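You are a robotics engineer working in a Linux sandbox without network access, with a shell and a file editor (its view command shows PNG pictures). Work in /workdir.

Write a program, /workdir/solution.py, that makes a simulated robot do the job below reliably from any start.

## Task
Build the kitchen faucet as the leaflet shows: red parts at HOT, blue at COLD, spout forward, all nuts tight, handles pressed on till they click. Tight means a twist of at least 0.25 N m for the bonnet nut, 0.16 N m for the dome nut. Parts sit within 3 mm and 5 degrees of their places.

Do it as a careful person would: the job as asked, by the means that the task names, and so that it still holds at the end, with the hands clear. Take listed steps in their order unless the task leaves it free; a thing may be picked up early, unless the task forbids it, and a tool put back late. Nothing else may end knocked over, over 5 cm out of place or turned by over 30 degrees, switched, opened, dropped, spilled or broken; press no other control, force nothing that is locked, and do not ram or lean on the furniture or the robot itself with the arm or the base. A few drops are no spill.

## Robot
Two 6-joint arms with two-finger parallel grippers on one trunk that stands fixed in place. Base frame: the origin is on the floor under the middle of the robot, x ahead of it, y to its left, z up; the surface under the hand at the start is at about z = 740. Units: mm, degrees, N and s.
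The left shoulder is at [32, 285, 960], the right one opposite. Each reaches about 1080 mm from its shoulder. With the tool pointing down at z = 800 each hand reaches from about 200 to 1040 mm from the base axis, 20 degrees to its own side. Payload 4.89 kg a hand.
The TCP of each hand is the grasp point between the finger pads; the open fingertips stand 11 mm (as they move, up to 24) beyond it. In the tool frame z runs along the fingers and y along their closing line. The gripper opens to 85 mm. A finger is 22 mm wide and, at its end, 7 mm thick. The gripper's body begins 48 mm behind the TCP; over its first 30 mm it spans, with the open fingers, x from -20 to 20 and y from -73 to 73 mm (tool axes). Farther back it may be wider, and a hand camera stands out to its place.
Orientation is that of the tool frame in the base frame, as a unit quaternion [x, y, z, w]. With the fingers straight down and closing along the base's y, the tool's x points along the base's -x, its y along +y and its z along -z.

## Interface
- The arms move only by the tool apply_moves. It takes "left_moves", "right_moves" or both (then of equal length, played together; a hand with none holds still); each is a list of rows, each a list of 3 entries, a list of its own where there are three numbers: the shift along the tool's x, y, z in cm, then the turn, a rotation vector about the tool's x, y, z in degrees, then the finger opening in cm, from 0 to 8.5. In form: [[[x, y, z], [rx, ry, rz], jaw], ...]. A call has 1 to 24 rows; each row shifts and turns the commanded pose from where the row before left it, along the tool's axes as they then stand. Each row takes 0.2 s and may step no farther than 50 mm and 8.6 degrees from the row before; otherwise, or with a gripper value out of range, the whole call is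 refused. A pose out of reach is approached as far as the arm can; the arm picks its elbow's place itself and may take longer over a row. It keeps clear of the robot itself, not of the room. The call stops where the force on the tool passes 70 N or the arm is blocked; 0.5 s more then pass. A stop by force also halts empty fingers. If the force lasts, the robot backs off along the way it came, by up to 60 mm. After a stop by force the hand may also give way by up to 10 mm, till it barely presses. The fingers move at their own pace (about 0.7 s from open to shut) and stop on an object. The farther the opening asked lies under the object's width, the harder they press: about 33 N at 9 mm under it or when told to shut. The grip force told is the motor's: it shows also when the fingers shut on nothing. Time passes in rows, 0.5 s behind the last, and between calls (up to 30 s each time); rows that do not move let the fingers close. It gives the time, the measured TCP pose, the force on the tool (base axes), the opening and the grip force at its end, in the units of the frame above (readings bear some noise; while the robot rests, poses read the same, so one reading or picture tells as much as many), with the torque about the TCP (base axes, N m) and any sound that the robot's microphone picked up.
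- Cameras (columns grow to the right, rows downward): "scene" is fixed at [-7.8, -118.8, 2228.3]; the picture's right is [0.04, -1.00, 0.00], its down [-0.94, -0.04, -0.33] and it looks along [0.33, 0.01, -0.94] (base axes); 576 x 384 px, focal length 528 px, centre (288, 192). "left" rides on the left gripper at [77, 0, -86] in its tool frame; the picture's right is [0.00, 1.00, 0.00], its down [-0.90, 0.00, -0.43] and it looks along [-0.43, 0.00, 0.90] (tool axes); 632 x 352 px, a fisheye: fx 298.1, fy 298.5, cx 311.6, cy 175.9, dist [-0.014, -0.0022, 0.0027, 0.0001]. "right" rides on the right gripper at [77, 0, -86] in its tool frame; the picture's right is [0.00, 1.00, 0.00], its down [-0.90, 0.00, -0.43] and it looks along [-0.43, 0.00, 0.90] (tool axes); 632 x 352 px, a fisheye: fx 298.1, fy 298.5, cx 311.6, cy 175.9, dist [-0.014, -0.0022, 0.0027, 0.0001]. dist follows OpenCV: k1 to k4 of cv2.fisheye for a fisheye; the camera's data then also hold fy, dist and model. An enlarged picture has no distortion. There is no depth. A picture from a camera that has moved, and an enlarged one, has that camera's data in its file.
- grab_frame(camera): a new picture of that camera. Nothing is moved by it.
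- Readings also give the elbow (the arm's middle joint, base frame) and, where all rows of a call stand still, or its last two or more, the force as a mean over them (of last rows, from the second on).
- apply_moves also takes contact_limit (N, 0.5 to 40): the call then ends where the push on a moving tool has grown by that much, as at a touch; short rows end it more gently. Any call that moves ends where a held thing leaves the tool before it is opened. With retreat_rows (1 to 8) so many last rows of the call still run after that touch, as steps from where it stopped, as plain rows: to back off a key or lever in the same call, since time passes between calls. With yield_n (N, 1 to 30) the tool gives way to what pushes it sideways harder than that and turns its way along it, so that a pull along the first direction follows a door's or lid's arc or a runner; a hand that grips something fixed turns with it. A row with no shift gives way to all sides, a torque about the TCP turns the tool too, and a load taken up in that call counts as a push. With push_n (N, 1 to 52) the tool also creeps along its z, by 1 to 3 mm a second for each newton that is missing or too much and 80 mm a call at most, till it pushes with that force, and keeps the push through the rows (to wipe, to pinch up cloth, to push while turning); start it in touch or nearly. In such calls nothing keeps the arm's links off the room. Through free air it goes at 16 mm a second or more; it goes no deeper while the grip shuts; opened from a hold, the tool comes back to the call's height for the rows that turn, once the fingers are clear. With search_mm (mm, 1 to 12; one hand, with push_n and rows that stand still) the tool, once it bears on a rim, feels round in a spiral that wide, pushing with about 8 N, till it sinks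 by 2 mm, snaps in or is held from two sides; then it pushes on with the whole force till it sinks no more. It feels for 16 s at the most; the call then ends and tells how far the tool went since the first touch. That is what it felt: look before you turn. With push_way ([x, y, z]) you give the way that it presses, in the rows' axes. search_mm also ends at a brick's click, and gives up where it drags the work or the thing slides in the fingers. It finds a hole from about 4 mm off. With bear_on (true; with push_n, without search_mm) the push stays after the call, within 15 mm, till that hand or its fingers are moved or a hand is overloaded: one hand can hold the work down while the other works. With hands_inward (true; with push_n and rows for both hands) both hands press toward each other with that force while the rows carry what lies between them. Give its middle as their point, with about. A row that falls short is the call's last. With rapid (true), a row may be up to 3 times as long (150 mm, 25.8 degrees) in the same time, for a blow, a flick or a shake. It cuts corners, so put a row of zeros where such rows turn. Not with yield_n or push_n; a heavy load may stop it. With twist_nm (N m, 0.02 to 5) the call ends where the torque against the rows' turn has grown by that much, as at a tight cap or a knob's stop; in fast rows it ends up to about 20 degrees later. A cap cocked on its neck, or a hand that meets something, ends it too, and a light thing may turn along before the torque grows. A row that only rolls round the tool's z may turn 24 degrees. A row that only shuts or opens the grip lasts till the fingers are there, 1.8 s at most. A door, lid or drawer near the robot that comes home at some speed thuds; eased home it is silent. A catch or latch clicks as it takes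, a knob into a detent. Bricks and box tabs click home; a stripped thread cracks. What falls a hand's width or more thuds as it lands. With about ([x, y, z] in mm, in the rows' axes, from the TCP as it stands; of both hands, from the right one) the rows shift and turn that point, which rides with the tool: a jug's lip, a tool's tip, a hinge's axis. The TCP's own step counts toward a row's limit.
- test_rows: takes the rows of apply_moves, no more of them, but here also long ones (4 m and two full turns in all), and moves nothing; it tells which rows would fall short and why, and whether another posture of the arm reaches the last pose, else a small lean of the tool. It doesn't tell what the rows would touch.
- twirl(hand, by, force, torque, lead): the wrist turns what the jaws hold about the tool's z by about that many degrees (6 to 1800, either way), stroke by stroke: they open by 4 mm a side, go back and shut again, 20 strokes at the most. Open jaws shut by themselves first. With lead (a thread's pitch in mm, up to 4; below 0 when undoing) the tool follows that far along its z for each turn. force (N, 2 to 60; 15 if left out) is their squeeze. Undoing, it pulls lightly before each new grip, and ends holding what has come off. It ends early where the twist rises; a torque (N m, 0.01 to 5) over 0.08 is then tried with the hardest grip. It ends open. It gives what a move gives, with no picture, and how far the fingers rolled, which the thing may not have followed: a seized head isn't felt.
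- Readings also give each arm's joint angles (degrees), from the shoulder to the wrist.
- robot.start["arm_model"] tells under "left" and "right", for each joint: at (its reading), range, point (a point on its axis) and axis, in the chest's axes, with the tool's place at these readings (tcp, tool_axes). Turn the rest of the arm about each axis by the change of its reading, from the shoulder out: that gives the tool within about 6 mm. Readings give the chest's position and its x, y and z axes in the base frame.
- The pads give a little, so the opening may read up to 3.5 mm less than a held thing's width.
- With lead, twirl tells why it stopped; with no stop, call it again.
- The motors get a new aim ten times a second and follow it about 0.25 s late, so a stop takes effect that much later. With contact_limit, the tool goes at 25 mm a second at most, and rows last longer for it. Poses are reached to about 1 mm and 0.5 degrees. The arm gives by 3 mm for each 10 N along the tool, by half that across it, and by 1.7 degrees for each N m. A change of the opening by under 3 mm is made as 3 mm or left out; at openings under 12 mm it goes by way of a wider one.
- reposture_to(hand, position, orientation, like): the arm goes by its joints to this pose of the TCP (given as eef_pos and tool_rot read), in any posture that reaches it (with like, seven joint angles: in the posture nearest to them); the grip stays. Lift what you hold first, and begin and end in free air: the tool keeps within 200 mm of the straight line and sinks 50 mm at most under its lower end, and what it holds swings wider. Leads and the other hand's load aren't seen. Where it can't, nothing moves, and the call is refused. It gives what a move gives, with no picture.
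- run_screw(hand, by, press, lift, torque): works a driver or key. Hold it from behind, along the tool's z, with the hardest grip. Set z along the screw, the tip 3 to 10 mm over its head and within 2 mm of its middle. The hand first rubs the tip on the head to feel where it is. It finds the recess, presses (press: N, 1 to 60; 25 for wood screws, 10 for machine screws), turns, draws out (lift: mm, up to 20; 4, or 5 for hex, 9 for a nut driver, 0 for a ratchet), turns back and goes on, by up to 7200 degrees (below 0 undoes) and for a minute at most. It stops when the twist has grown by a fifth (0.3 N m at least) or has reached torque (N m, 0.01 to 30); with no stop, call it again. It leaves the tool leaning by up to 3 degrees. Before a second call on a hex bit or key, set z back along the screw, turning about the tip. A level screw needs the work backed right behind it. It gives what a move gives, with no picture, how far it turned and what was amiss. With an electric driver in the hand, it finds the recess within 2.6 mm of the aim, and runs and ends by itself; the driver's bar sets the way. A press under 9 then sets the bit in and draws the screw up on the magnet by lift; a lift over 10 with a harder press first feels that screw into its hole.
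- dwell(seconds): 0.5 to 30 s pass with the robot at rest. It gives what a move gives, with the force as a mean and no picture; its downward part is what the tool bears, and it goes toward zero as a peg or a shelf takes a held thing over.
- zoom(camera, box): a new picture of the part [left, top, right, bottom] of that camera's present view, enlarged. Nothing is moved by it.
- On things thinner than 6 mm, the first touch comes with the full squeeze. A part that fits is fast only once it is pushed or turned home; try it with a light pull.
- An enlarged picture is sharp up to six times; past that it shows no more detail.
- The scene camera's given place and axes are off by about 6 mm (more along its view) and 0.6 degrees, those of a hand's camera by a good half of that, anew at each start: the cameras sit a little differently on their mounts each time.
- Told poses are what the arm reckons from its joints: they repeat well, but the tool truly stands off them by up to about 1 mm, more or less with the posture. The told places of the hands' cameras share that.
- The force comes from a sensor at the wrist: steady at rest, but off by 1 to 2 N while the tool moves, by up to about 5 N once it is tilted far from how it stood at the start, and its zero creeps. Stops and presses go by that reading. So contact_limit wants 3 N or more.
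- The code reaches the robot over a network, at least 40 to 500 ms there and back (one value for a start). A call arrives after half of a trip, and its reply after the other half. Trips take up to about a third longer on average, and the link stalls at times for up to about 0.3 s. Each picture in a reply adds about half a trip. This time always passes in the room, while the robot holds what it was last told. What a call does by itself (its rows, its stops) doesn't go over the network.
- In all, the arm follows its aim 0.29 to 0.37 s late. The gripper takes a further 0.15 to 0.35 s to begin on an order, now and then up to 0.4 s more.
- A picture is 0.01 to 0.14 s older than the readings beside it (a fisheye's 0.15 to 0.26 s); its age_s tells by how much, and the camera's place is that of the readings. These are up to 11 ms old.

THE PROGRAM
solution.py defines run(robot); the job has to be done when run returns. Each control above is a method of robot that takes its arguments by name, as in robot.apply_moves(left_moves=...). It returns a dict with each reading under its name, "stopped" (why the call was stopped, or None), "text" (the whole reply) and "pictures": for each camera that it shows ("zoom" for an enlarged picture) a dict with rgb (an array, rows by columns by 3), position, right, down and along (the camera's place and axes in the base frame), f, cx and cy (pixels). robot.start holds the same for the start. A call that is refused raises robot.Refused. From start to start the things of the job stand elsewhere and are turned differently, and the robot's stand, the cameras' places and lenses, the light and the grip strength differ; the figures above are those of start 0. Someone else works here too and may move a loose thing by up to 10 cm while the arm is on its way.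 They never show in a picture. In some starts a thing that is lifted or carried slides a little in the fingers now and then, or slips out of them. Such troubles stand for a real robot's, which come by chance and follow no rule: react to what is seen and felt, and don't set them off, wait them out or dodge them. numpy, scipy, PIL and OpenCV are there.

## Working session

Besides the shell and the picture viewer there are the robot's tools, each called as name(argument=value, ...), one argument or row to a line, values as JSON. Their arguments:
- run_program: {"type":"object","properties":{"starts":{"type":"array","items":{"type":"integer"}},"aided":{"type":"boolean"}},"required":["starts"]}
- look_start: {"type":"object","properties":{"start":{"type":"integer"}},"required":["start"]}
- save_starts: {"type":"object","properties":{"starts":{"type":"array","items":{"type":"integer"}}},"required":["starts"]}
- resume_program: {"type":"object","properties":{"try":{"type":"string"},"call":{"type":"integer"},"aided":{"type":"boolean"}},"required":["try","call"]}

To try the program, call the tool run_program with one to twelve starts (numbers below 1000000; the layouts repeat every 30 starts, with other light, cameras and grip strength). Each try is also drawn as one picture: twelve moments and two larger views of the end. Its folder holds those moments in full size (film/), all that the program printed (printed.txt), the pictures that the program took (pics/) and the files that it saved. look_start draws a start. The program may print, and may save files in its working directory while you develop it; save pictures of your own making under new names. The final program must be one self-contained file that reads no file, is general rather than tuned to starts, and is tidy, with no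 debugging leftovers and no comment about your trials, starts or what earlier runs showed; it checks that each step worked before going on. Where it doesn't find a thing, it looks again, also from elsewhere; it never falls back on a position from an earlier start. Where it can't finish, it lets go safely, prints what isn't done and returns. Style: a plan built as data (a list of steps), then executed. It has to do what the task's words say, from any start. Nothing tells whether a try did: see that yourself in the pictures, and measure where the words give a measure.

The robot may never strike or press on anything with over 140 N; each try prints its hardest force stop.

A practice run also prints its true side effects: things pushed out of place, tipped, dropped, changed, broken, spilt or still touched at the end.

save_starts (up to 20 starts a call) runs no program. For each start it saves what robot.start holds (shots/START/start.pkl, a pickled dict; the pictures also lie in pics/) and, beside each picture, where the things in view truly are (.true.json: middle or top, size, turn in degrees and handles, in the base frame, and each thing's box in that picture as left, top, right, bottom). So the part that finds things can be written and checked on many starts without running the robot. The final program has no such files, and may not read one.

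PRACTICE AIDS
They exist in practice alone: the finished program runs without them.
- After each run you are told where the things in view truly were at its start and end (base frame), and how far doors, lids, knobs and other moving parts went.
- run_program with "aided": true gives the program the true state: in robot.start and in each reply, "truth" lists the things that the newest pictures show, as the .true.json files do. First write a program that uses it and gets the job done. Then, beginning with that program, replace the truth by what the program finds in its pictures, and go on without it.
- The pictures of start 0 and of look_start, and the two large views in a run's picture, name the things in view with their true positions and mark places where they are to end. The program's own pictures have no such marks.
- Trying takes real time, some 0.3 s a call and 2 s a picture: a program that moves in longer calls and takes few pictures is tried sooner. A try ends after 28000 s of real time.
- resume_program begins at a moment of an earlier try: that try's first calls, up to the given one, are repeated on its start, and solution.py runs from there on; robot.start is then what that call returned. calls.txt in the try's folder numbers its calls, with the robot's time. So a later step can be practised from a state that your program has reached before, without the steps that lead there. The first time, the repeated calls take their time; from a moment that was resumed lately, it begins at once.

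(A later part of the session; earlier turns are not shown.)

```bash
cd /workdir; cat dev/src/30_calib* dev/src/35_room* dev/src/40_motion* dev/src/45_grips*
```

```text
# ---------------------------------------------------------------- camera calibration

BLOCK_TOP = TABLE + 36.0
WORDS = {"HOT": np.float32([1.0, -1.3, 0.3]), "COLD": np.float32([-1.0, 0.0, 1.0])}


def letters(view, word, place, yaw):
    """Pixels of the middles of a word's letters in reading order, or None."""
    step = 0.2
    grid = level_grid(place, 22, 52, step, BLOCK_TOP, yaw)
    patch = sample(view.rgb, view.project(grid)).astype(np.float32)
    patch /= np.percentile(patch, 70, axis=(0, 1))
    ink = cv2.GaussianBlur(patch @ WORDS[word], (0, 0), 1.0)
    ink -= np.median(ink)
    inked = (ink > 0.5 * cv2.dilate(ink, np.ones((17, 17)))) & (ink > 0.35 * np.percentile(ink, 97.5))
    count, labels, stats, middles = cv2.connectedComponentsWithStats(inked.astype(np.uint8))
    found = [k for k in range(1, count) if 25 < stats[k, cv2.CC_STAT_AREA] * step ** 2 < 200
             and 10 < stats[k, cv2.CC_STAT_HEIGHT] * step < 25]
    if len(found) != len(word):
        return None
    found.sort(key=lambda k: -middles[k, 0])
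    return view.project(np.array([grid[labels == k].mean(0) for k in found]))


def solve_mount(sightings):
    """The camera's mount that makes the sightings (view, word, pixels) of the letters agree."""
    def errors(mount):
        for view, _, _ in sightings:
            view.mount_at(mount)
        places = [(word, view.on_level(pixels, BLOCK_TOP)[:, :2]) for view, word, pixels in sightings]
        return [(place - np.mean([p for w, p in places if w == word], 0)).ravel() for word, place in places]

    def misfit(mount):
        return np.concatenate(errors(mount) + [mount * [0.02, 0.02, 0.01, 0.2, 0.2, 0.2]])

    while len(sightings) >= 6:
        mount = least_squares(misfit, least_squares(misfit, np.zeros(6)).x, loss="soft_l1", f_scale=0.2).x
        spreads = [np.sqrt(np.mean(error ** 2)) for error in errors(mount)]
        if max(spreads) < 0.5:
            return mount
        sightings = [sighting for sighting, spread in zip(sightings, spreads) if spread < max(spreads)]
    raise Setback("the letters on the body are not seen well enough")


# ---------------------------------------------------------------- what stands where

@dataclass(frozen=True, eq=False)
class Part:
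    """A kind of part.

    wall: width, lowest and highest level of the wall that is gripped.
    bite: the fingertips' level in a straight grip.
    pattern: its colours from above, at the given level.
    paint: for each of its colours, circles (radius, height) that bear it.
    """
    name: str
    shape: Shape
    count: int
    wall: tuple
    bite: float
    level: float
    pattern: list
    paint: dict
    reversible: bool = False


def coloured_parts(word, colour):
    return (Part(word + " handle", HANDLE, 1, (45.0, 6, 22), 8.0, 26,
                 [(band(0, 10), {colour: 1.0}), (band(15, 21), {GREY: 0.2, GREEN: -0.5, BRASS: -1.5})],
                 {colour: [(4, 26), (9, 26), (22.5, 14)], GREY: [(15, 26), (9, 0), (17, 6)]}),
            Part(word + " cartridge", CARTRIDGE, 1, (14.0, 17, 31), 20.0, 26,
                 [(band(0, 7), {colour: 1.1}), (band(0, 14), {BRASS: 0.6, GREY: -0.6}), (band(19, 24), {BRASS: -1.0})],
                 {colour: [(7, 21), (7, 28)], BRASS: [(5, 0), (10, 7), (11, 17), (1.5, 45)]}))


HOT_HANDLE, HOT_CARTRIDGE = coloured_parts("hot", RED)
COLD_HANDLE, COLD_CARTRIDGE = coloured_parts("cold", BLUE)
BONNET_NUT = Part("bonnet nut", BONNET, 2, (39.0, 0, 14), 4.0, 16,
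                  [(band(10, 18), {BRASS: 1.0}), (band(0, 6), {RED: -0.5, BLUE: -0.5}), (band(24, 28), {BRASS: -1.0})],
                  {BRASS: [(11, 15), (16, 15), (19.5, 7), (15.5, 7), (12, 12)]})
VALVE_COVER = Part("valve cover", COVER, 2, (49.4, 0, 31), 15.0, 34,
                   [(band(10, 17), {GREY: 0.4, BLACK: 0.3}), (band(19, 24), {GREY: 0.5, BLACK: 0.4}),
                    (band(0, 6), {BLACK: 0.2}), (band(33, 39), {GREEN: 0.8, WOOD: 0.8}), (band(0, 9), {SEEN: -0.8})],
                   {GREY: [(11, 35.5), (17, 35.5), (24.7, 16), (15, 33)]})
DOME_NUT = Part("dome nut", DOME, 1, (36.0, 0, 16), 4.0, 16,
                [(band(0, 8), {GREY: 0.5, BLACK: 0.3}), (band(9, 16), {GREY: 0.5, BLACK: 0.3}),
                 (band(21, 27), {GREY: -1.0})],
                {GREY: [(4, 22.7), (11, 21.4), (18, 8), (15, 0)]})
SLIP_RING = Part("slip ring", RING, 2, (36.0, 0, 4), -0.3, 6,
                 [(band(12.5, 17), {GREY: 1.0}), (band(0, 8), {GREY: -0.7}), (band(21, 26), {GREY: -0.7})],
                 {WHITE: [(13.5, 4), (16.5, 4), (13.5, 0), (16.5, 0), (18, 2)]}, True)
SEAT_WASHER = Part("seat washer", WASHER, 2, (19.4, 0, 6), 1.6, 6,
                   [(band(0, 8), {BLACK: 1.1, GREY: 0.6}), (band(13, 18), {BLACK: -1.0, GREY: -1.0})],
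                   {BLACK: [(5.5, 5.9), (8, 5.9), (5.5, 0), (8, 0), (9.7, 3)]}, True)
SWING_SPOUT = Part("swing spout", SPOUT, 1, (17.9, 0, 0), 0.0, 45,
                   [(patch(0, 0, 80, 10), {GREY: 1.3}), (patch(0, 28, 80, 6), {GREY: -1.3}),
                    (patch(0, -28, 80, 6), {GREY: -1.3})],
                   {GREY: [(15, 0), (15, 30), (19, 15)]})
TURNED_PARTS = (HOT_HANDLE, COLD_HANDLE, BONNET_NUT, HOT_CARTRIDGE, COLD_CARTRIDGE, SLIP_RING, VALVE_COVER, DOME_NUT,
                SEAT_WASHER)

BODY_PATTERN = [(patch(0, 0, 73, 158), {GREEN: -1.0, WOOD: -1.0}), (frame(60, 145, 13), {GREY: 0.5}),
                (frame(77, 162, 12), {GREEN: 0.5}), (patch(-51, 99, 8, 26), {RED: 0.5}),
                (patch(-51, -99, 8, 26), {BLUE: 0.5})]
BOARD_PATTERN = [(frame(26, 122, 8), {WOOD: 0.5}), (patch(0, 0, 34, 130), {WOOD: 0.5, GREEN: -1.0}),
                 (frame(34, 130, 8), {WOOD: -0.8})]
REST_PATTERN = [(frame(100, 22, 8), {WOOD: 0.5}), (patch(0, 0, 108, 30), {WOOD: 0.5, GREEN: -1.0}),
                (frame(108, 30, 8), {WOOD: -0.8})]
LEAFLET_PATTERN = [(patch(12, 0, 12, 210), {GREY: 0.5, GREEN: -0.5}), (patch(-8, 0, 8, 210), {GREEN: 0.3, GREY: -0.3}),
                   (patch(12, 220, 12, 10), {GREEN: 0.2}), (patch(12, -220, 12, 10), {GREEN: 0.2})]

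SEATS = {"HOT": 100.0, "POST": 0.0, "COLD": -100.0}
DECK = TABLE + 50.0
BLOCKS = {"body": [(0, 0, 75, 160, 36), (0, 0, 30, 130, 50)],
          "board": [(0, 0, 34, 130, 6), (0, 0, 9.5, 130, 15)],
          "rest": [(0, 0, 108, 30, 12), (-87.5, 0, 15, 16, 46), (77.5, 0, 10.5, 10.5, 35)],
          "leaflet": [(97, 0, 97 - 12 * k, 210, 33 * (k + 1)) for k in range(8)]}


@dataclass(eq=False)
class Thing:
    """Something loose where it was seen; part is None where it is not known which."""
    part: Part
    pose: Pose
    shape: Shape = None

    def __post_init__(self):
        self.shape = self.shape or self.part.shape

    @property
    def middle(self):
        return self.pose.apply(self.shape.middle)

    @property
    def top(self):
        return self.pose.place[2] + self.shape.height


@dataclass(frozen=True)
class Fitting:
    """A part on its seat, with the levels of its foot when it is let go and when it is home."""
    part: Part
    seat: str
    release: float
    home: float


def disc(radius):
    return cv2.getStructuringElement(cv2.MORPH_ELLIPSE, (2 * radius + 1, 2 * radius + 1))


class Terrain:
    """A height map of the table top with a grain of 1 mm."""
    CORNER = np.array([0.0, -900.0])

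    def __init__(self, heights=TABLE):
        self.heights = np.array(np.broadcast_to(heights, (1300, 1800)), np.float32)

    def cells(self, points):
        cells = np.clip(points[..., :2] - self.CORNER + 0.5, 0, np.array(self.heights.shape) - 1).astype(int)
        return cells[..., 0], cells[..., 1]

    def under(self, points):
        return self.heights[self.cells(np.asarray(points, float))]

    def add(self, points):
        np.maximum.at(self.heights, self.cells(points), points[..., 2].astype(np.float32))

    def widened(self, margin):
        return Terrain(cv2.dilate(self.heights, disc(margin) if margin < 10 else np.ones((2 * margin + 1,) * 2)))


class Room:
    """The furniture, the loose things and the fittings that are mounted."""

    def __init__(self):
        self.furniture, self.seats, self.loose, self.mounted = {}, {}, [], []
        self.ground, self.inset = Terrain(TABLE + 280), Terrain()

    def on_seat(self, name, level):
        """The pose of something on a seat, with its x forward."""
        return Pose(at(self.seats[name], level), turn(UP * (heading(self.seats["HOT"] - self.seats["COLD"]) + 90)))

    def fixtures(self):
        bare = [Thing(None, self.on_seat(name, DECK), POST if name == "POST" else VALVE) for name in self.seats]
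        return bare + [Thing(fitting.part, self.on_seat(fitting.seat, fitting.home)) for fitting in self.mounted]

    def terrain(self, aside=None):
        terrain = Terrain(self.ground.heights)
        for thing in self.fixtures() + self.loose:
            if thing is not aside:
                terrain.add(thing.pose.apply(thing.shape.surface(0.7)))
        return terrain

    def footing(self):
        """The terrain that a loose part may have come to rest on."""
        terrain = Terrain(self.ground.heights)
        for thing in self.fixtures():
            terrain.add(thing.pose.apply(thing.shape.core.surface(0.7)))
        return terrain

    def bears(self, shape, pose):
        """Whether a shape could rest in a pose: on the furniture or a fixture, and not sunk into it."""
        def sunk(points):
            return sum(thing.shape.core.contains(thing.pose.local(points)).mean() for thing in self.fixtures())

        points = pose.apply(shape.surface(2.0))
        heights = points[:, 2] - self.ground.under(points)
        floor = TABLE if self.clear_of("body", pose.place, -shape.size) else BLOCK_TOP
        return (heights.min() < 3 or sunk(points - 3 * UP) > 0) and sunk(points) < 0.12 and points[:, 2].min() > floor - 4

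    def fixtures_near(self, place):
        return [thing for thing in self.fixtures() if gap(thing.pose.place, place) < 60]

    def is_fixture(self, thing):
        return any(other.part is thing.part and np.linalg.norm(other.middle - thing.middle) < 6 for other in self.fixtures())

    def peak_of(self, seat):
        """The thing that stands highest on a seat."""
        return max(self.fixtures_near(self.seats[seat]), key=lambda thing: thing.top)

    def free_spots(self, near):
        """Bare places on the table, and a map of the distance from all that stands on it or is to."""
        terrain = self.terrain()
        terrain.add(self.on_seat("POST", DECK).apply(SPOUT.surface(3.0)))
        bare = (terrain.heights < TABLE + 1) & (self.inset.heights > 0)
        clearance = Terrain(cv2.distanceTransform(bare.astype(np.uint8), cv2.DIST_L2, 5))
        spots = level_grid(near, 600, 700, 20.0, TABLE).reshape(-1, 3)
        return spots[clearance.under(spots) > 35], clearance

    def clear_of(self, name, points, margin):
        if name not in self.furniture:
            return np.ones(points.shape[:-1], bool)
        x, y, _ = np.moveaxis(self.furniture[name].local(points), -1, 0)
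        middle_x, middle_y, half_x, half_y, _ = BLOCKS[name][0]
        return ~patch(middle_x, middle_y, half_x + margin, half_y + margin)(x, y)

    def read_furniture(self, chart):
        def find(name, pattern, z, yaws, extent, allowed):
            pose = chart.search(pattern, z, yaws, extent, allowed)
            if pose.match > 0.45:
                self.furniture[name] = pose
            elif name == "body":
                raise Setback("the faucet body is not seen")

        find("body", BODY_PATTERN, BLOCK_TOP, (-60, 60), 196, lambda grid: grid[..., 0] > 250)
        self.seats = {name: self.furniture["body"].apply([0.0, y, 0.0]) for name, y in SEATS.items()}
        find("board", BOARD_PATTERN, TABLE + 7, (-90, 84), 146, lambda grid: self.clear_of("body", grid, 20))
        find("rest", REST_PATTERN, TABLE + 12, (-90, 84), 124, lambda grid: self.clear_of("board", grid, 20))
        find("leaflet", LEAFLET_PATTERN, TABLE, (-48, 48), 232, lambda grid: grid[..., 0] > self.seats["POST"][0])
        self.ground = Terrain()
        for name, pose in self.furniture.items():
            for x, y, half_x, half_y, height in BLOCKS[name]:
                self.ground.add(level_grid(pose.apply([x, y, 0]), half_x, half_y, 0.7, TABLE + height,
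                                           heading(pose.axes[:, 0])))
        grid = level_grid([649, 0], 648, 898, 4.0, TABLE + 10)
        colours = chart.colours(grid)
        bulky = (cv2.blur(colours[..., GREEN] + colours[..., WOOD], (5, 5)) < 0.5) & self.clear_of("body", grid, 16)
        bulky = ndimage.binary_opening(bulky, disc(8), border_value=1) | ~self.clear_of("leaflet", grid, 0)
        regions, _ = ndimage.label(~bulky)
        table = ndimage.binary_opening(regions == np.bincount(regions[~bulky]).argmax(), disc(6))
        inset = 4.0 * ndimage.distance_transform_edt(table & (grid[..., 0] < self.seats["POST"][0] + 330))
        self.inset = Terrain(cv2.resize(inset, self.ground.heights.shape[::-1]))

    def missing(self, part):
        return part.count - sum(fitting.part is part for fitting in self.mounted)

    def read_parts(self, chart):
        """Finds the parts that are still loose, and whatever else lies about."""
        grid = level_grid([600, 0], 480, 700, 2.0, TABLE)
        free = self.inset.under(grid) > 8
        grid[..., 2] = np.minimum(cv2.medianBlur(self.ground.under(grid), 5), DECK)
        grid[..., 2][~self.clear_of("board", grid, 4)] = TABLE + 12
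        self.loose = []

        def strike(thing, margin=7.0):
            for point in thing.pose.apply(thing.shape.skeleton):
                free[gap(grid, point) < thing.shape.radius + margin] = False

        def note(thing):
            self.loose.append(thing)
            strike(thing)

        for fixture in self.fixtures():
            strike(fixture, 17.0)
        if self.missing(SWING_SPOUT) and (pose := self.find_spout(chart)).match > 0.4:
            note(Thing(SWING_SPOUT, pose))
        layers = {level: chart.colours(grid + UP * level) for level in {part.level for part in TURNED_PARTS}}
        for part in TURNED_PARTS:
            scores = correlate(layers[part.level], part.pattern, 2.0, 40)
            for _ in range(self.missing(part)):
                best = np.unravel_index(np.argmax(scores * free), scores.shape)
                if scores[best] * free[best] > 0.45:
                    note(Thing(part, self.standing_at(grid[best], float(scores[best]))))
        for thing in self.loose:
            strike(thing, 12.0)
        colours = layers[6]
        coloured = colours[..., [BRASS, RED, BLUE]].sum(-1) + colours[..., BLACK] * (grid[..., 2] < DECK)
        odd = np.where(self.clear_of("body", grid, 16), colours[..., SEEN] - colours[..., GREEN] - colours[..., WOOD],
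                       coloured * ~self.clear_of("body", grid, -4))
        blobs, count = ndimage.label(ndimage.binary_opening((odd > 0.7) & free, np.ones((3, 3))))
        for blob in (grid[blobs == k + 1] for k in range(count)):
< truncated lines 305-355 >
... ([55, -28, -125], [100, 28, -72]), ([-42, -42, -200], [42, 42, -110])]
    points = []
    for low, high in boxes:
        step = 3.5 if high[2] > 0 else 12.0
        ticks = [np.linspace(a, b, int((b - a) / step) + 2) for a, b in zip(low, high)]
        points.append(np.stack(np.meshgrid(*ticks), -1).reshape(-1, 3))
    return np.vstack(points)


def arm_points(hand, pose, openings):
    """Points of the gripper and of the forearm's underside, with the tool at a pose."""
    wrist, back, plane = hand.wrist(pose.place, pose.axes)
    forearm = level_grid(wrist + plane @ [-70, 60 * hand.side, 0], 220, 110, 20.0,
                         wrist[2] - 58 - 100 * max(back[2], 0), heading(plane[:, 0]))
    return np.vstack([pose.apply(gripper_points(*openings)), forearm.reshape(-1, 3)])


@dataclass
class Option:
    """A pose for a tool, the fingers' openings there, and the last straight stretch that leads to it."""
    cost: float
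    hand: Hand
    pose: Pose
    openings: tuple
    runup: np.ndarray = field(default_factory=lambda: np.zeros(3))

    @property
    def start(self):
        return Pose(self.pose.place - self.runup, self.pose.axes)

    @property
    def exits(self):
        """A round from the pose along the ways by which the tool may leave: back along the fingers, or up."""
        places = [self.pose.place, self.pose.apply(-RETREAT * UP)]
        places += [at(place, max(place[2], FLIGHT_LEVEL)) for place in places[::-1]] + places[:1]
        return [Pose(place, self.pose.axes) for place in places] if self.runup.any() else [self.pose]

    def like(self, other, angle):
        return (np.linalg.norm(self.pose.place - other.pose.place) < 15
                and np.linalg.norm(turn_of(self.pose.axes.T @ other.pose.axes)) < angle)


def cheapest(options, *extras):
    """Options in the order of their whole cost; the extra costs are worked out only where they matter."""
    heap = sorted((option.cost, k, 0) for k, option in enumerate(options))
    while heap:
        cost, k, stage = heapq.heappop(heap)
        if stage == len(extras):
            yield options[k]
        elif (extra := extras[stage](options[k])) < 40:
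            heapq.heappush(heap, (cost + extra, k, stage + 1))


class Pilot:
    """Takes the hands about, clear of each other and of all that the room holds.

    tried: grips that were tried before; where a thing still lies there, other ones are preferred.
    """

    def __init__(self, room, hands):
        self.room, self.hands, self.tried = room, hands, []

    def approach(self, options, aside=None):
        """Goes to the start of the best option that is clear and within reach, and gives that option or None."""
        terrain = self.room.terrain(aside)
        layers = [(terrain.widened(margin), weight, clear) for margin, weight, clear in
                  ((1, 500.0, 1.0), (4, 7.0, -1.5), (9, 2.0, -1.5))]

        def effort(option):
            hand, goal = option.hand, option.pose
            spin = abs(hand.twist(goal.place, goal.axes) - hand.twist(hand.place, hand.axes))
            return (max(hand.strain(pose.place, pose.axes) for pose in [option.start] + option.exits[:2]) + spin / 150
                    + gap(goal.place, hand.place) / 500 + gap(goal.place, hand.base) / 500
                    + 4 * sum(option.like(other, 32) for other in self.tried))

        def risk(option):
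            points = arm_points(option.hand, option.pose, option.openings)
            points = np.vstack([points - share * option.runup for share in (0.0, 0.3, 1.0)])
            return sum(weight * ramp(np.max(layer.under(points) - points[:, 2]), clear, clear + 4)
                       for layer, weight, clear in layers)

        refused = {hand: [] for hand in self.hands}
        for option in cheapest(options, effort, risk):
            hand = option.hand
            if len(refused[hand]) >= 16 or any(option.like(other, 12) for other in refused[hand]):
                continue
            self.make_way(hand)
            route = self.route(hand, option.start, option.openings[0])
            if hand.reaches(route, option.exits):
                if not hand.load:
                    hand.jaw = option.openings[0]
                hand.follow(route)
                return option
            refused[hand].append(option)
        return None

    def make_way(self, hand):
        for other in self.hands:
            if other is not hand:
                self.park(other)

    def park(self, hand):
        goal = Pose(PARKING * [1, hand.side, 1], tool())
        if np.linalg.norm(hand.place - goal.place) > 10:
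            hand.follow(self.route(hand, goal, hand.jaw))

    def route(self, hand, goal, opening):
        """Poses that lead up, across at a safe height and down to a goal; round the leaflet if that is shorter."""
        terrain = self.room.terrain().widened(16)
        routes = [self.crossing(hand, [], goal, opening, terrain)]
        top = max(pose.place[2] for pose in routes[0])
        if "leaflet" in self.room.furniture and top > max(hand.place[2], goal.place[2], TABLE + 220) + 1:
            left, right, front = self.room.furniture["leaflet"].apply([[-110, 330, 0], [-110, -330, 0], [-250, 0, 0]])
            routes += [self.crossing(hand, vias, goal, opening, terrain)
                       for vias in ([left], [right], [front], [left, right], [right, left])]
        route = min(routes, key=lambda poses: np.abs(np.diff([pose.place for pose in poses], axis=0) * [1, 1, 3]).sum())
        rise = [Pose(place, hand.axes) for place in subdivided(np.array([hand.place, route[1].place]), 18.0)]
        sink = [Pose(place, goal.axes) for place in subdivided(np.array([route[-2].place, goal.place]), 18.0)]
        return (rise[1:] + rise[-1:] if len(rise) > 2 else []) + route[2:-1] + (sink if len(sink) > 2 else [goal])

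    @staticmethod
    def crossing(hand, vias, goal, opening, terrain):
        """The hand's pose, poses along a line through the vias that keep over the terrain, and the goal."""
        start = hand.pose
        line = np.array([start.place, *vias, goal.place])
        lengths = np.concatenate([[0], np.cumsum(gap(line[1:], line[:-1]) + 1e-3)])
        spin = abs(hand.twist(goal.place, goal.axes) - hand.twist(start.place, start.axes))
        shares = np.linspace(0, 1, int(max(lengths[-1] / 30, (spin + angle_between(start.axis, goal.axis)) / 7)) + 2)
        places = np.stack([np.interp(shares * lengths[-1], lengths, line[:, k]) for k in range(3)], -1)
        places[:, 2] = np.interp(shares, [0, 1], line[[0, -1], 2])
        least = np.minimum(np.interp(shares, [0, 1], gap(line[[0, -1]], hand.base)), 320)
        outward = (places - hand.base) * [1, 1, 0]
        places += unit(outward) * np.maximum(least - gap(places, hand.base), 0)[:, None]
        poses = [Pose(*pair) for pair in zip(places, hand.between(start, goal, places, shares))]
        levels = []
        for pose in poses:
            points = arm_points(hand, pose, (float(round(hand.opening)), opening))
            if hand.load:
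                points = np.vstack([points, pose.carrying(hand.held).apply(hand.load.shape.surface(5.0))])
            rise = np.max(np.maximum(terrain.under(points) + 14, CARRY_LEVEL) - points[:, 2])
            levels.append(max(pose.place[2] + rise, 0.0 if hand.load else FLIGHT_LEVEL))
        levels = np.maximum(places[:, 2], ndimage.grey_dilation(levels, structure=-12.0 * np.maximum(
            np.abs(np.arange(-12, 13)) - 1, 0), mode="nearest"))
        return [start] + [Pose(at(pose.place, level), pose.axes) for pose, level in zip(poses, levels)] + [goal]


# ---------------------------------------------------------------- ways to grip and to lie

SPOUT_STANCE = turn([0.0, -11.0, 0.0]) @ UP
SHORTFALLS = {0: 0, 5: 1, 10: 2, 15: 3, 20: 5, 30: 8, 90: 15, 100: 18}


def tube_point(x):
    return np.array([x, 0.0, np.interp(x, SPOUT.tube[:3, 0], SPOUT.tube[:3, 2])])


def gripping_at(point, axes, width, across=0.0, depth=0.0):
    """The tool pose that has a point between the pads, a depth behind the fingertips."""
    return Pose(point - axes @ [across, 0.0, tip_length(width) - depth], axes)


def straight_grip(part):
    """The tool's pose in a part's axes in which it is mounted."""
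    if part is SWING_SPOUT:
        return gripping_at(tube_point(60), tool(), part.wall[0], depth=8.0)
    return gripping_at(UP * part.bite, tool(), part.wall[0])


def stances(part, held):
    """Tool axes in which a load may be set down, each with a cost that grows as the load falls short of upright."""
    stance = DOWNWARD @ held.axes @ (SPOUT_STANCE if part is SWING_SPOUT else UP)
    stance *= -1 if part.reversible and stance[2] < 0 else 1
    for short, cost in SHORTFALLS.items():
        axes = swing(stance, UP, short) @ DOWNWARD
        slant = angle_between(axes[:, 2], -UP)
        if slant < 61 and not (part is SWING_SPOUT and 20 < short < 90):
            yield cost + 4 * ramp(slant, 50, 60), axes


def spout_grips():
    """Grips on the spout's tube in which the hand's camera sees the hub; those are best that can stand it up."""
    width = SWING_SPOUT.wall[0]
    for x, roll, spin, lean, depth in itertools.product((32, 60, 70, 85, 100, 115), range(-170, 181, 10), (0, 180),
                                                        (0, -15, 15, -30, 30), (8, 5, 3)):
        axes = turn(unit(tube_point(x + 1) - tube_point(x)) * roll) @ tool(spin, lean)
        grip = gripping_at(tube_point(x), axes, width, depth=depth)
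        sights = grip.local(SPOUT.core.middle) + [[0, 0, 0], [0, 0, 40]] - CAMERA_PLACE
        if angle_between(sights, CAMERA_AXES[:, 2]).max() < 27:
            gripper = grip.apply(gripper_points(width + 1.0, width + 9.0))
            if not SPOUT.core.contains(gripper).any():
                standing = next((cost for cost, axes in stances(SWING_SPOUT, grip.inverse)
                                 if lying(SPOUT, axes @ grip.axes.T, np.zeros(3)).apply(gripper)[:, 2].min() > 0), 20)
                yield standing + abs(x - 60) / 12 + abs(roll) / 8 + abs(lean) / 10 + (8 - depth) / 3, grip


@functools.cache
def grips(part):
    """Tool poses in a part's axes that hold it well, each with a cost that grows with its slant."""
    if part is SWING_SPOUT:
        return list(spout_grips())
    width, low, high = part.wall
    wall = np.linspace(low, high, 25)[:, None] * UP
    fingers = gripper_points(width + 1.0)
    found = []
    for lean, across, higher in itertools.product(range(-170, 181, 10), (0, -4, 4, -8, 8), (0, 1.5, 3, 5, 8)):
        grip = gripping_at(wall[12], tool(0, lean), width, across, wall[12, 2] - part.bite - higher)
        x, _, z = grip.local(wall).T
        held = np.mean((np.abs(x) < 10) & (z < tip_length(width)))
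        if held * (high - low) > 3.4 and not part.shape.contains(grip.apply(fingers)).any():
            found.append((abs(lean) / 8 + abs(across) / 8 + higher / 4 + 3 * (1 - held), grip))
    least = min(cost for cost, _ in found)
    return [(cost - least, Pose(turn(UP * spin) @ grip.place, turn(UP * spin) @ grip.axes))
            for cost, grip in found for spin in range(0, 360, 15)]


def is_straight(part, grip):
    """Whether a part that is gripped so can be mounted."""
    if part is SWING_SPOUT:
        return grip.axes[0, 0] < 0 and grip.place[0] < 78 and angle_between(grip.axis, -UP) < 17
    return angle_between(grip.axis, -UP) < 11


def lying(shape, axes, spot):
    """The pose in which a shape with these axes rests on a spot."""
    return Pose(spot - at(axes @ shape.middle, (shape.surface(3.0) @ axes[2]).min()), axes)


def judged(part, pose, views):
    """A pose whose match is lessened where the part's paint is not borne out."""
    shares = []
    for paint, circles in part.paint.items():
        points, hits = circle_points(circles, 24), []
        placed = pose.apply(points)
        for view in views:
            shown = ~part.shape.core.hides(points, pose.local(view.place)) & shown_in(view, placed, part.shape)
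            hits.extend(tints(sample(view.rgb, view.project(placed[None])))[paint][0, shown])
        if len(hits) > 8:
            shares.append(np.mean(hits))
    return Pose(pose.place, pose.axes, pose.match * float(ramp(min(shares, default=0.0), 0.3, 0.7)))


def rocked(pose, point, rolls, pitches=(0,)):
    """Poses that are turned from one about a point of its shape."""
    return [pose.carrying(Pose(point - axes @ point, axes))
            for axes in (turn([roll, pitch, 0]) for roll in rolls for pitch in pitches)]


def fit_pose(part, pose, views):
    """A part's pose in close views, from one that is roughly right."""
    shape = part.shape
    if part is SWING_SPOUT:
        for rolls in ((0, -15, 15, -30, 30, -80, 80), (0, -4, 4, -8, 8)):
            pose = best_of(seek(shape, guess, views, 10, 8, FREE, (4, 3, 2, 1.2, 1.2))
                           for guess in rocked(pose, shape.middle, rolls))
        return pose
    upright = judged(part, seek(shape, Pose(pose.place), views, 8, 4, SHIFT), views)
    free = judged(part, squared(shape, seek(shape, pose, views, 8, 4, FREE), views), views)
    return free if free.match > upright.match + 0.03 else upright


def squared(shape, pose, views):
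    """A turned part's pose, made upright if it nearly is."""
    return refine(shape, Pose(pose.place), views, SHIFT) if pose.tilt < 3 else pose


def search_poses(part, spot, views, ground, reach):
    """The likeliest poses of a turned part that lies or leans in any way within reach of a spot."""
    shape, spot = part.shape, at(spot, ground.under(level_grid(spot, 12, 12, 2.0, TABLE)).max())
    guesses = [judged(part, slides(shape, lying(shape, swing(UP, axis), spot), views, 1, reach, 0, ground)[0], views)
               for axis in directions(130) if axis[2] > -0.1 or not part.reversible]
    for guess in sorted(guesses, key=lambda guess: -guess.match)[:10]:
        pose = seek(shape, guess, views, 4, 6, FREE, (2, 1.5, 1.2, 0.8, 0.5, 0.35))
        if part.reversible and pose.tilt > 90:
            pose = pose.carrying(Pose(UP * shape.height, DOWNWARD, pose.match))
        yield judged(part, squared(shape, pose, views), views)


def fit_fixture(fixture, views):
    return seek(fixture.shape, fixture.pose, views, 8, windows=(0.8, 0.5, 0.35))


def fit_swing(pose, views):
    """The pose of the spout on its post, however it is swung."""
    guess = best_of(slides(SPOUT, Pose(pose.place, turn(UP * yaw) @ pose.axes), views, 1, 1.6)[0]
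                    for yaw in np.arange(-66, 67, 0.75))
    return refine(SPOUT, guess, views, FREE, (2, 1.2, 0.8, 0.5))


def holds_washer(valve, views):
    """Whether a valve's bore is dark, and its rim bright all round."""
    circles = valve.apply(circle_points([(r, VALVE.height) for r in (4, 6, 8, 12.6)], 24).reshape(4, -1, 3))
    reds = [sample(view.rgb, view.project(circles))[..., 0] for view in views]
    return all(np.median(red[:3]) < 0.35 * np.percentile(red[3], 15) for red in reds)
```

```bash
cd /workdir; cat dev/src/50_job*
```

```text
# ---------------------------------------------------------------- the job

STATIONS = np.array([(380, 430), (580, 430), (780, 430), (780, 140), (580, 140), (380, 140)], float)
NUDGES = 0.7 * np.array([(0, 0, 0), (0, 0, 0), (1, 0, 0), (-1, 0, 0), (0, 1, 0), (0, -1, 0),
                         (1.4, 1.4, 0), (-1.4, -1.4, 0), (1.4, -1.4, 0), (-1.4, 1.4, 0)])


class Job:
    """The actions that the plan's steps name; each raises Setback unless it has seen that it worked."""

    def __init__(self, robot):
        self.robot = robot
        self.hands = [Hand(robot, "left"), Hand(robot, "right")]
        self.room = Room()
        self.pilot = Pilot(self.room, self.hands)
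        self.surveys, self.overview, self.hints = 0, [], []
        self.able, self.barred = self.hands, set()
        self.retrying = False

    # ---- looking

    def survey(self):
        """Looks over the whole table from above, each time from somewhat elsewhere."""
        shift = 35.0 * np.sin(self.surveys * np.array([2.4, 4.0]))
        self.surveys += 1
        self.overview = []
        for hand in self.hands:
            for station in (STATIONS + shift) * [1, hand.side]:
                if self.pilot.approach([Option(0, hand, Pose(at(station, PARKING[2]), tool()), (85.0,))]):
                    self.overview.append((hand, hand.look(at(station - [20, 0], TABLE), 330)))
        self.read_overview()

    def read_overview(self):
        for hand, view in self.overview:
            view.mount_at(hand.mount)
        chart = Chart([view for _, view in self.overview])
        self.room.read_furniture(chart)
        self.room.read_parts(chart)

    def calibrate(self, index):
        """Finds how a hand's camera sits on its mount, from the letters on the body seen from many sides."""
        hand, body = self.hands[index], self.room.furniture["body"]
        places = {"HOT": body.apply([-51, 99, 0]), "COLD": body.apply([-51, -99, 0])}
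        near, far = ("HOT", "COLD") if hand.side > 0 else ("COLD", "HOT")
        middle, aside = (places[near] + places[far]) / 2, [0, 45 * hand.side, 0]
        sightings = []
        for place, z, yaw, words in ((middle + aside, 1000, -90, places), (middle - aside, 1000, 90, places),
                                     (places[far], 870, 90, [far]), (places[far], 850, 0, [far]),
                                     (places[near], 880, -90, [near]), (places[near], 850, 0, [near]),
                                     (places[near], 880, 90, [near])):
            inward = unit(at(hand.base - place, 0))
            if self.pilot.approach([Option(shift / 10, hand, Pose(at(place + shift * inward, z), tool(yaw * hand.side)),
                                           (85.0,)) for shift in (0, 25, 50)]):
                for word in words:
                    view = hand.look(places[word], 48)
                    pixels = letters(view, word, places[word], heading(body.axes[:, 0]))
                    if pixels is not None:
                        sightings.append((view, word, pixels))
        hand.mount = solve_mount(sightings)

    def look(self, hand, point, radius):
        view = hand.look(point, radius)
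        view.screens = self.room.fixtures_near(point)
        return view

    def close_views(self, point, radius):
        """Two pictures that show a radius round a point, taken well apart."""
        height = max(165.0, 2.6 * radius, FLIGHT_LEVEL - CAMERA_PLACE[2] - point[2])
        views = []
        while len(views) < 2:
            options = []
            for hand, spin, way, lift in itertools.product(self.hands, range(-180, 180, 30), (1, -1), (0, 40, 90)):
                axes = tool(yaw_of(hand.axes) + spin)
                eye = point + axes @ np.array([0.25, 0.25 * way, -1.0]) * (height + lift)
                if all(gap(eye, view.place) > 0.4 * height for view in views):
                    options.append(Option(lift / 30, hand, Pose(eye - axes @ CAMERA_PLACE, axes), (85.0,)))
            views.append(self.look(self.reach(options, "a place to look from").hand, point, radius))
        return views

    def inspect(self, part, guess, reach=12.0):
        """A loose part's pose within reach of a guess, and the pictures that show it."""
        shape = part.shape
        views = self.close_views(guess.apply(shape.middle), shape.size + reach + 8)
        pose = fit_pose(part, guess, views)
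        if part is not SWING_SPOUT:
            pose.match *= self.room.bears(shape, pose)
            if pose.match < 0.85:
                others = search_poses(part, guess.apply(shape.middle), views, self.room.footing(), reach)
                pose = best_of([pose] + [other for other in others
                                         if other.match > pose.match + 0.04 and self.room.bears(shape, other)])
        return pose, views

    def candidates(self, part, near):
        """Things that may be a loose part of a kind, the likeliest first; in between it is looked for anew."""
        def known(kinds):
            return sorted((thing for thing in self.room.loose + self.hints if thing.part in kinds), key=lambda thing: (
                thing.part is not part, thing in self.hints, self.room.clear_of("body", thing.middle, 0),
                gap(thing.middle, near)))

        yield from known([part])[:1]
        self.survey()
        yield from known([part, None])
        for seat in self.room.seats if part is not SWING_SPOUT else ():
            pose, _ = self.inspect(part, self.room.on_seat(seat, DECK), 72.0)
            if pose.match > 0.4:
                yield Thing(part, pose)
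        self.survey()
        yield from known([part, None, *TURNED_PARTS])

    def locate(self, part, near):
        """A loose part of a kind, seen closely."""
        for thing in self.candidates(part, near):
            pose, views = self.inspect(part, thing.pose)
            if pose.sure and not self.room.is_fixture(Thing(part, pose)):
                return self.note(Thing(part, pose), thing), views
        raise Setback(f"no {part.name} is found")

    def note(self, thing, instead=None):
        """Enters a thing that was seen closely, in the place of what was thought to be there."""
        def stays(other):
            same = 12 if other.part not in (None, thing.part) else thing.shape.radius + 6
            return other is not instead and gap(other.middle, thing.pose.apply(thing.shape.skeleton)).min() > same

        self.hints = [hint for hint in self.hints if stays(hint)]
        self.room.loose = [other for other in self.room.loose if stays(other)] + [thing]
        return thing

    def sits(self, fitting, level):
        """Whether a part sits on its seat at a level; one that is seen there in another way is noted as loose."""
        part, core, goal = fitting.part, fitting.part.shape.core, self.room.on_seat(fitting.seat, level)
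        views = self.close_views(goal.apply(core.middle), core.size + 20)
        if part is SEAT_WASHER:
            if holds_washer(fit_fixture(self.room.peak_of(fitting.seat), views), views):
                return True
        else:
            for freedom in (SHIFT, FREE):
                pose = judged(part, seek(core, goal, views, 5, 2, freedom), views)
                if pose.sure and np.all(np.abs(pose.place - goal.place) < [4.5, 4.5, 2.4]) and pose.tilt < 6:
                    return True
        if fitting not in self.room.mounted:
            pose, _ = self.inspect(part, goal, 30.0)
            if pose.match > (0.75 if part in (SLIP_RING, DOME_NUT) else 0.55) and not self.room.is_fixture(Thing(part, pose)):
                self.note(Thing(part, pose))
        return False

    def watch(self, hand):
        """Looks at how the load sits in the fingers, and gives its pose."""
        part, shape, guess = hand.load, hand.load.shape, hand.load_pose
        views = [self.look(hand, guess.apply(shape.core.middle), shape.radius + 20)]
        if part is SWING_SPOUT:
            pose = seek(shape.core, guess, views, 6, 6, FREE, (2, 1.2, 0.8, 0.5, 0.35))
            other = best_of(refine(shape.core, guess, views, FREE)
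                            for guess in rocked(pose, UP * shape.height, (0, -4, 4, -9, 9), (0, -4, 4, -9, 9)))
            pose = other if other.match > pose.match + 0.03 else pose
        else:
            pose = refine(shape, guess, views)
            if pose.match < 0.6 or gap(pose.place, guess.place) > 0.8:
                rise, freedom = (0, LEVEL) if part is SEAT_WASHER else (6, FREE)
                slid = seek(shape, guess, views, 6, rise, freedom, (2, 1.2, 0.8, 0.5, 0.35))
                pose = slid if slid.match > pose.match + 0.08 else pose
        if pose.match < 0.42:
            raise Setback(f"the {part.name} has slid in the fingers")
        hand.held = hand.pose.relative(pose)
        return pose

    # ---- handling

    def reach(self, options, what, aside=None):
        option = self.pilot.approach(options, aside)
        if not option:
            raise Setback(f"no hand gets to {what}")
        return option

    def straddle(self, thing, views, options):
        """Brings a hand's fingers down on a thing after a last look; gives the hand."""
        part, shape = thing.part, thing.shape
        option = self.reach(options, f"the {part.name}", thing)
        hand, grip = option.hand, thing.pose.relative(option.pose)
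        self.pilot.tried.append(option)
        view = self.look(hand, thing.pose.apply(shape.core.middle), min(shape.size + 15, 75))
        last = seek(shape, thing.pose, [view], 3)
        if last.match < 0.45 or gap(last.place, thing.pose.place) > 2.5:
            raise Setback(f"the {part.name} is no longer where it was seen")
        thing.pose = refine(shape, thing.pose, views + [view], SHIFT if thing.pose.tilt < 1 else FREE)
        goal = thing.pose.carrying(grip).place
        for _ in range(3):
            hand.feel(goal - hand.aim.place, 6.0)
            if np.linalg.norm(goal - hand.place) < 1:
                break
        if np.linalg.norm(goal - hand.place) > 2:
            raise Setback(f"the fingers are stopped short of the {part.name}")
        return hand

    def grasp(self, part, seat, near):
        """Takes up a loose part, if it can be done in the grip and by a hand that suit its seat."""
        thing, views = self.locate(part, near)
        self.able = [hand for hand in self.hands if (hand, part, seat) not in self.barred and any(
            hand.strain(option.pose.place, option.pose.axes) < 20
            for option in self.seatings(hand, part, straight_grip(part), self.room.on_seat(seat, DECK + 20)))]
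        self.able = self.able or self.hands
        width, options = part.wall[0], []
        for cost, grip in grips(part):
            if thing.pose.axes[2] @ grip.axis < -0.63:
                pose, straight = thing.pose.carrying(grip), is_straight(part, grip)
                options += [Option(cost + (14 - spare) / 4 + (0 if straight and hand in self.able else 8), hand, pose,
                                   (width + spare, width), 40 * pose.axis) for hand in self.hands for spare in (14, 7)]
        hand = self.straddle(thing, views, options)
        hand.set_jaw(0.0 if part is SWING_SPOUT else width - (4.0 if part is SEAT_WASHER else 5.5))
        if not (hand.gripping and -3.5 < hand.opening - width < 2):
            hand.set_jaw(width + 7)
            raise Setback(f"the fingers do not hold the {part.name}")
        self.room.loose.remove(thing)
        view = self.look(hand, thing.pose.apply(part.shape.core.middle), part.shape.radius + 20)
        hand.load, hand.held = part, hand.pose.relative(seek(part.shape.core, thing.pose, [view], 2.5))
        return hand

    @staticmethod
    def seatings(hand, part, grip, goal, rise=0.0):
        """The options for a hand to bring a part that it holds in a grip to a goal on a seat."""
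        spins = range(-24, 25, 6) if part is SWING_SPOUT else range(0, 360, 15)
        return [Option(abs(spin) / 4 if part is SWING_SPOUT else 0, hand,
                       Pose(goal.place, turn(UP * spin) @ goal.axes).carrying(grip), (part.wall[0] + 9,), -UP * rise)
                for spin in spins]

    def let_go(self, hand):
        width, hand.load = hand.load.wall[0], None
        hand.set_jaw(width + 9)
        hand.shift(-RETREAT * hand.pose.axis)

    def set_down(self, hand):
        """Stands the load on a free spot, as upright as the grip allows, for a hand that can mount it."""
        part, shape, grip = hand.load, hand.load.shape, hand.held.inverse
        spots, clearance = self.room.free_spots(hand.place)
        options = []
        for (cost, stance), yaw in itertools.product(stances(part, hand.held), range(0, 360, 20)):
            axes = turn(UP * yaw) @ stance
            resting = lying(shape, axes @ hand.held.axes, np.zeros(3))
            room = clearance.under(spots[:, None] + resting.apply(shape.skeleton)).min(1) - shape.radius
            again = resting.carrying(straight_grip(part)) if part is SWING_SPOUT else Pose(30 * UP, DOWNWARD)
            costs = (cost + 6 * ramp(room, 70, 30) + 99 * (room < 25) + gap(spots, hand.place) / 300
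                     + np.min([other.strain(spots + again.place, again.axes) for other in self.able], 0))
            whole = costs + hand.strain(spots + resting.apply(grip.place) - RETREAT * axes[:, 2], axes)
            options += [Option(costs[k], hand, Pose(spots[k] + resting.apply(grip.place), axes),
                               (part.wall[0] + 9,), -25 * UP) for k in np.argsort(whole)[:20] if costs[k] < 60]
        option = self.reach(options, f"a free spot for the {part.name}")
        hand.feel(option.runup - UP)
        pose = hand.load_pose
        if angle_between(pose.axis, UP) < 40 and part is not SWING_SPOUT:
            pose = Pose(at(pose.apply(shape.middle), TABLE))
        self.note(Thing(part, pose))
        self.let_go(hand)

    def bring(self, fitting, entry):
        """Gives a hand that holds a part upright over its seat; it is set down and gripped anew if need be."""
        part, goal = fitting.part, self.room.on_seat(fitting.seat, fitting.release + 3)
        for _ in range(4):
            hand = self.grasp(part, fitting.seat, goal.apply([120, 0, 0]))
            if hand in self.able and is_straight(part, hand.held.inverse):
                if self.pilot.approach(self.seatings(hand, part, hand.held.inverse, goal, entry + 25 - goal.place[2])):
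                    return hand
                self.barred.add((hand, part, fitting.seat))
            self.set_down(hand)
        raise Setback(f"the {part.name} is not gripped straight")

    def sight_seat(self, hand, fitting):
        """Looks past the load at its seat, and notes just where that is."""
        peak = self.room.peak_of(fitting.seat)
        shifts = [[0, 58, 0], [0, -58, 0]] + [[-37, 0, 0]] * (fitting.part is not SWING_SPOUT)
        self.reach([Option(abs(shift[1]) / 10, hand, Pose(hand.pose.apply(shift), hand.axes), (fitting.part.wall[0],))
                    for shift in shifts], "a view of the seat")
        view = self.look(hand, at(peak.middle, peak.top - 8), 34)
        view.screens.append(Thing(hand.load, hand.load_pose))
        pose = fit_fixture(peak, [view])
        if not pose.sure:
            raise Setback(f"the {fitting.seat} seat is not seen where it was")
        self.room.seats[fitting.seat] = pose.place

    def align(self, hand, place):
        """Holds the load upright with its foot at a place."""
        for count in range(4):
            pose = self.watch(hand) if count else hand.load_pose
            goal = Pose(place, swing(pose.axis, UP) @ pose.axes).carrying(hand.held.inverse)
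            hand.follow([Pose(at(goal.place, max(goal.place[2], hand.place[2] - 12)), goal.axes), goal], 12.0)
            if count and gap(pose.place, place) < 1.0 and pose.tilt < 2:
                return

    def lower(self, hand, level):
        """Lets the load down till its foot is at a level or is stuck; tells whether it got there."""
        while True:
            before = hand.load_pose.place[2]
            hand.feel(UP * (level - before))
            now = self.watch(hand).place[2]
            if now < level + 2.5 or now > before - 1.5:
                return now < level + 2.5

    # ---- the steps

    def mount(self, fitting):
        """Puts a part onto its seat."""
        part = fitting.part
        level = fitting.home if part in (SEAT_WASHER, SLIP_RING) else fitting.release
        if not (self.retrying and self.sits(fitting, level)):
            entry = self.room.peak_of(fitting.seat).top
            hand = self.bring(fitting, entry)
            self.sight_seat(hand, fitting)
            for nudge in NUDGES:
                self.align(hand, at(self.room.seats[fitting.seat], entry + 3) + nudge)
                if self.lower(hand, fitting.release):
                    break
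                entry = min(entry, hand.load_pose.place[2])
                hand.shift(3 * UP)
            else:
                raise Setback(f"the {part.name} does not go onto its seat")
            self.note(Thing(part, hand.load_pose))
            self.let_go(hand)
            if not self.sits(fitting, level):
                raise Setback(f"the {part.name} does not sit right")
        self.room.mounted.append(fitting)
        self.room.loose = [thing for thing in self.room.loose if thing.part is not part
                           or self.room.missing(part) and gap(thing.middle, self.room.seats[fitting.seat]) > 20]

    def work_on(self, fitting, grip, opening):
        """Brings a hand into a grip on a mounted part, turned in any way about its axis."""
        part = fitting.part
        guess = self.room.on_seat(fitting.seat, (fitting.release + fitting.home) / 2)
        views = self.close_views(guess.apply(part.shape.middle), part.shape.size + 20)
        thing = Thing(part, fit_pose(part, guess, views))
        if not thing.pose.sure:
            raise Setback(f"the {part.name} is not seen on its seat")
        thing.pose = Pose(thing.pose.place, match=thing.pose.match)
        return self.straddle(thing, views, [
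            Option(0, hand, Pose(thing.pose.place, turn(UP * spin)).carrying(grip), (opening,), -30 * UP)
            for hand in self.hands for spin in range(0, 360, 15)])

    def tighten(self, fitting, torque):
        """Runs a nut down till the twist has risen to a torque."""
        part = fitting.part
        hand = self.work_on(fitting, straight_grip(part), part.wall[0] + 12)
        for _ in range(3):
            reply = hand.read(self.robot.twirl(hand=hand.name, by=1800, force=20, torque=torque, lead=1.5))
            if tight := "torque asked" in (reply["stopped"] or ""):
                break
        hand.jaw = hand.opening
        hand.shift(RETREAT * UP)
        if not (tight and self.sits(fitting, fitting.home)):
            raise Setback(f"the {part.name} is not tight")

    def press(self, fitting):
        """Presses a handle down with shut fingers till it clicks."""
        clicks = sum(hand.clicks for hand in self.hands)
        hand = self.work_on(fitting, gripping_at(UP * (HANDLE.height + 1), tool(), 0.0), 0.0)
        hand.feel(-6 * UP)
        for force in (22, 32, 42, 52):
            hand.play(hand.still(6), push_n=force)
            if clicked := sum(each.clicks for each in self.hands) > clicks:
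                break
        hand.shift(RETREAT * UP)
        if not ((clicked or self.retrying) and self.sits(fitting, fitting.home)):
            raise Setback(f"the {fitting.part.name} has not clicked")

    def clear_way(self, spout):
        """Moves the parts aside that the spout would cover."""
        for _ in range(4):
            line = self.room.on_seat(spout.seat, spout.home).apply(SPOUT.skeleton)
            covered = [thing for thing in self.room.loose
                       if thing.part in (SLIP_RING, DOME_NUT) and gap(thing.middle, line).min() < 60]
            if not covered:
                return
            self.set_down(self.grasp(covered[0].part, spout.seat, covered[0].middle))

    def aim(self, spout):
        """Swings the spout forward by closing the fingers on it."""
        for tolerance in (1.0, 1.0, 1.2, 1.4, 1.6, 1.8, 2.0, 2.5):
            goal = self.room.on_seat(spout.seat, spout.home)
            pose = fit_swing(goal, self.close_views(goal.apply(SPOUT.middle), SPOUT.size + 20))
            if pose.match < 0.3:
                raise Setback("the spout is not seen on its post")
            error = heading(goal.local(pose.apply(tube_point(140))))
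            if abs(error) < tolerance:
                return
            step = np.clip(error, -12, 12)
            goal.axes = turn(UP * (error - step)) @ goal.axes
            opening = float(round(32 + 4 * abs(step)))
            options = [Option(0, hand, goal.carrying(gripping_at(tube_point(100), tool(spin), 17.0, depth=16.0)),
                              (opening,), -50 * UP) for hand in self.hands for spin in (0, 180)]
            option = self.reach(options, "the spout")
            if option.hand.feel(option.runup, 6.0):
                raise Setback("the fingers are stopped short of the spout")
            option.hand.set_jaw(16.0)
            option.hand.set_jaw(30.0)
            option.hand.shift(55 * UP)
        raise Setback("the spout does not stay forward")

    def free_hands(self):
        """Puts down what the hands hold, or notes where they lost it, and parks them."""
        for hand in self.hands:
            for _ in range(2):
                with contextlib.suppress(Setback):
                    hand.set_jaw(hand.jaw)
                    if hand.load:
                        self.set_down(hand)
            if hand.load:
                self.hints.append(Thing(hand.load, self.room.standing_at(hand.load_pose.place)))
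                if hand.gripping:
                    hand.feel(UP * (TABLE - hand.load_pose.place[2]))
                self.let_go(hand)
            elif hand.place[2] < FLIGHT_LEVEL:
                hand.shift(-RETREAT * hand.pose.axis)
        for hand in sorted(self.hands, key=lambda hand: hand.place[2]):
            self.pilot.park(hand)
```

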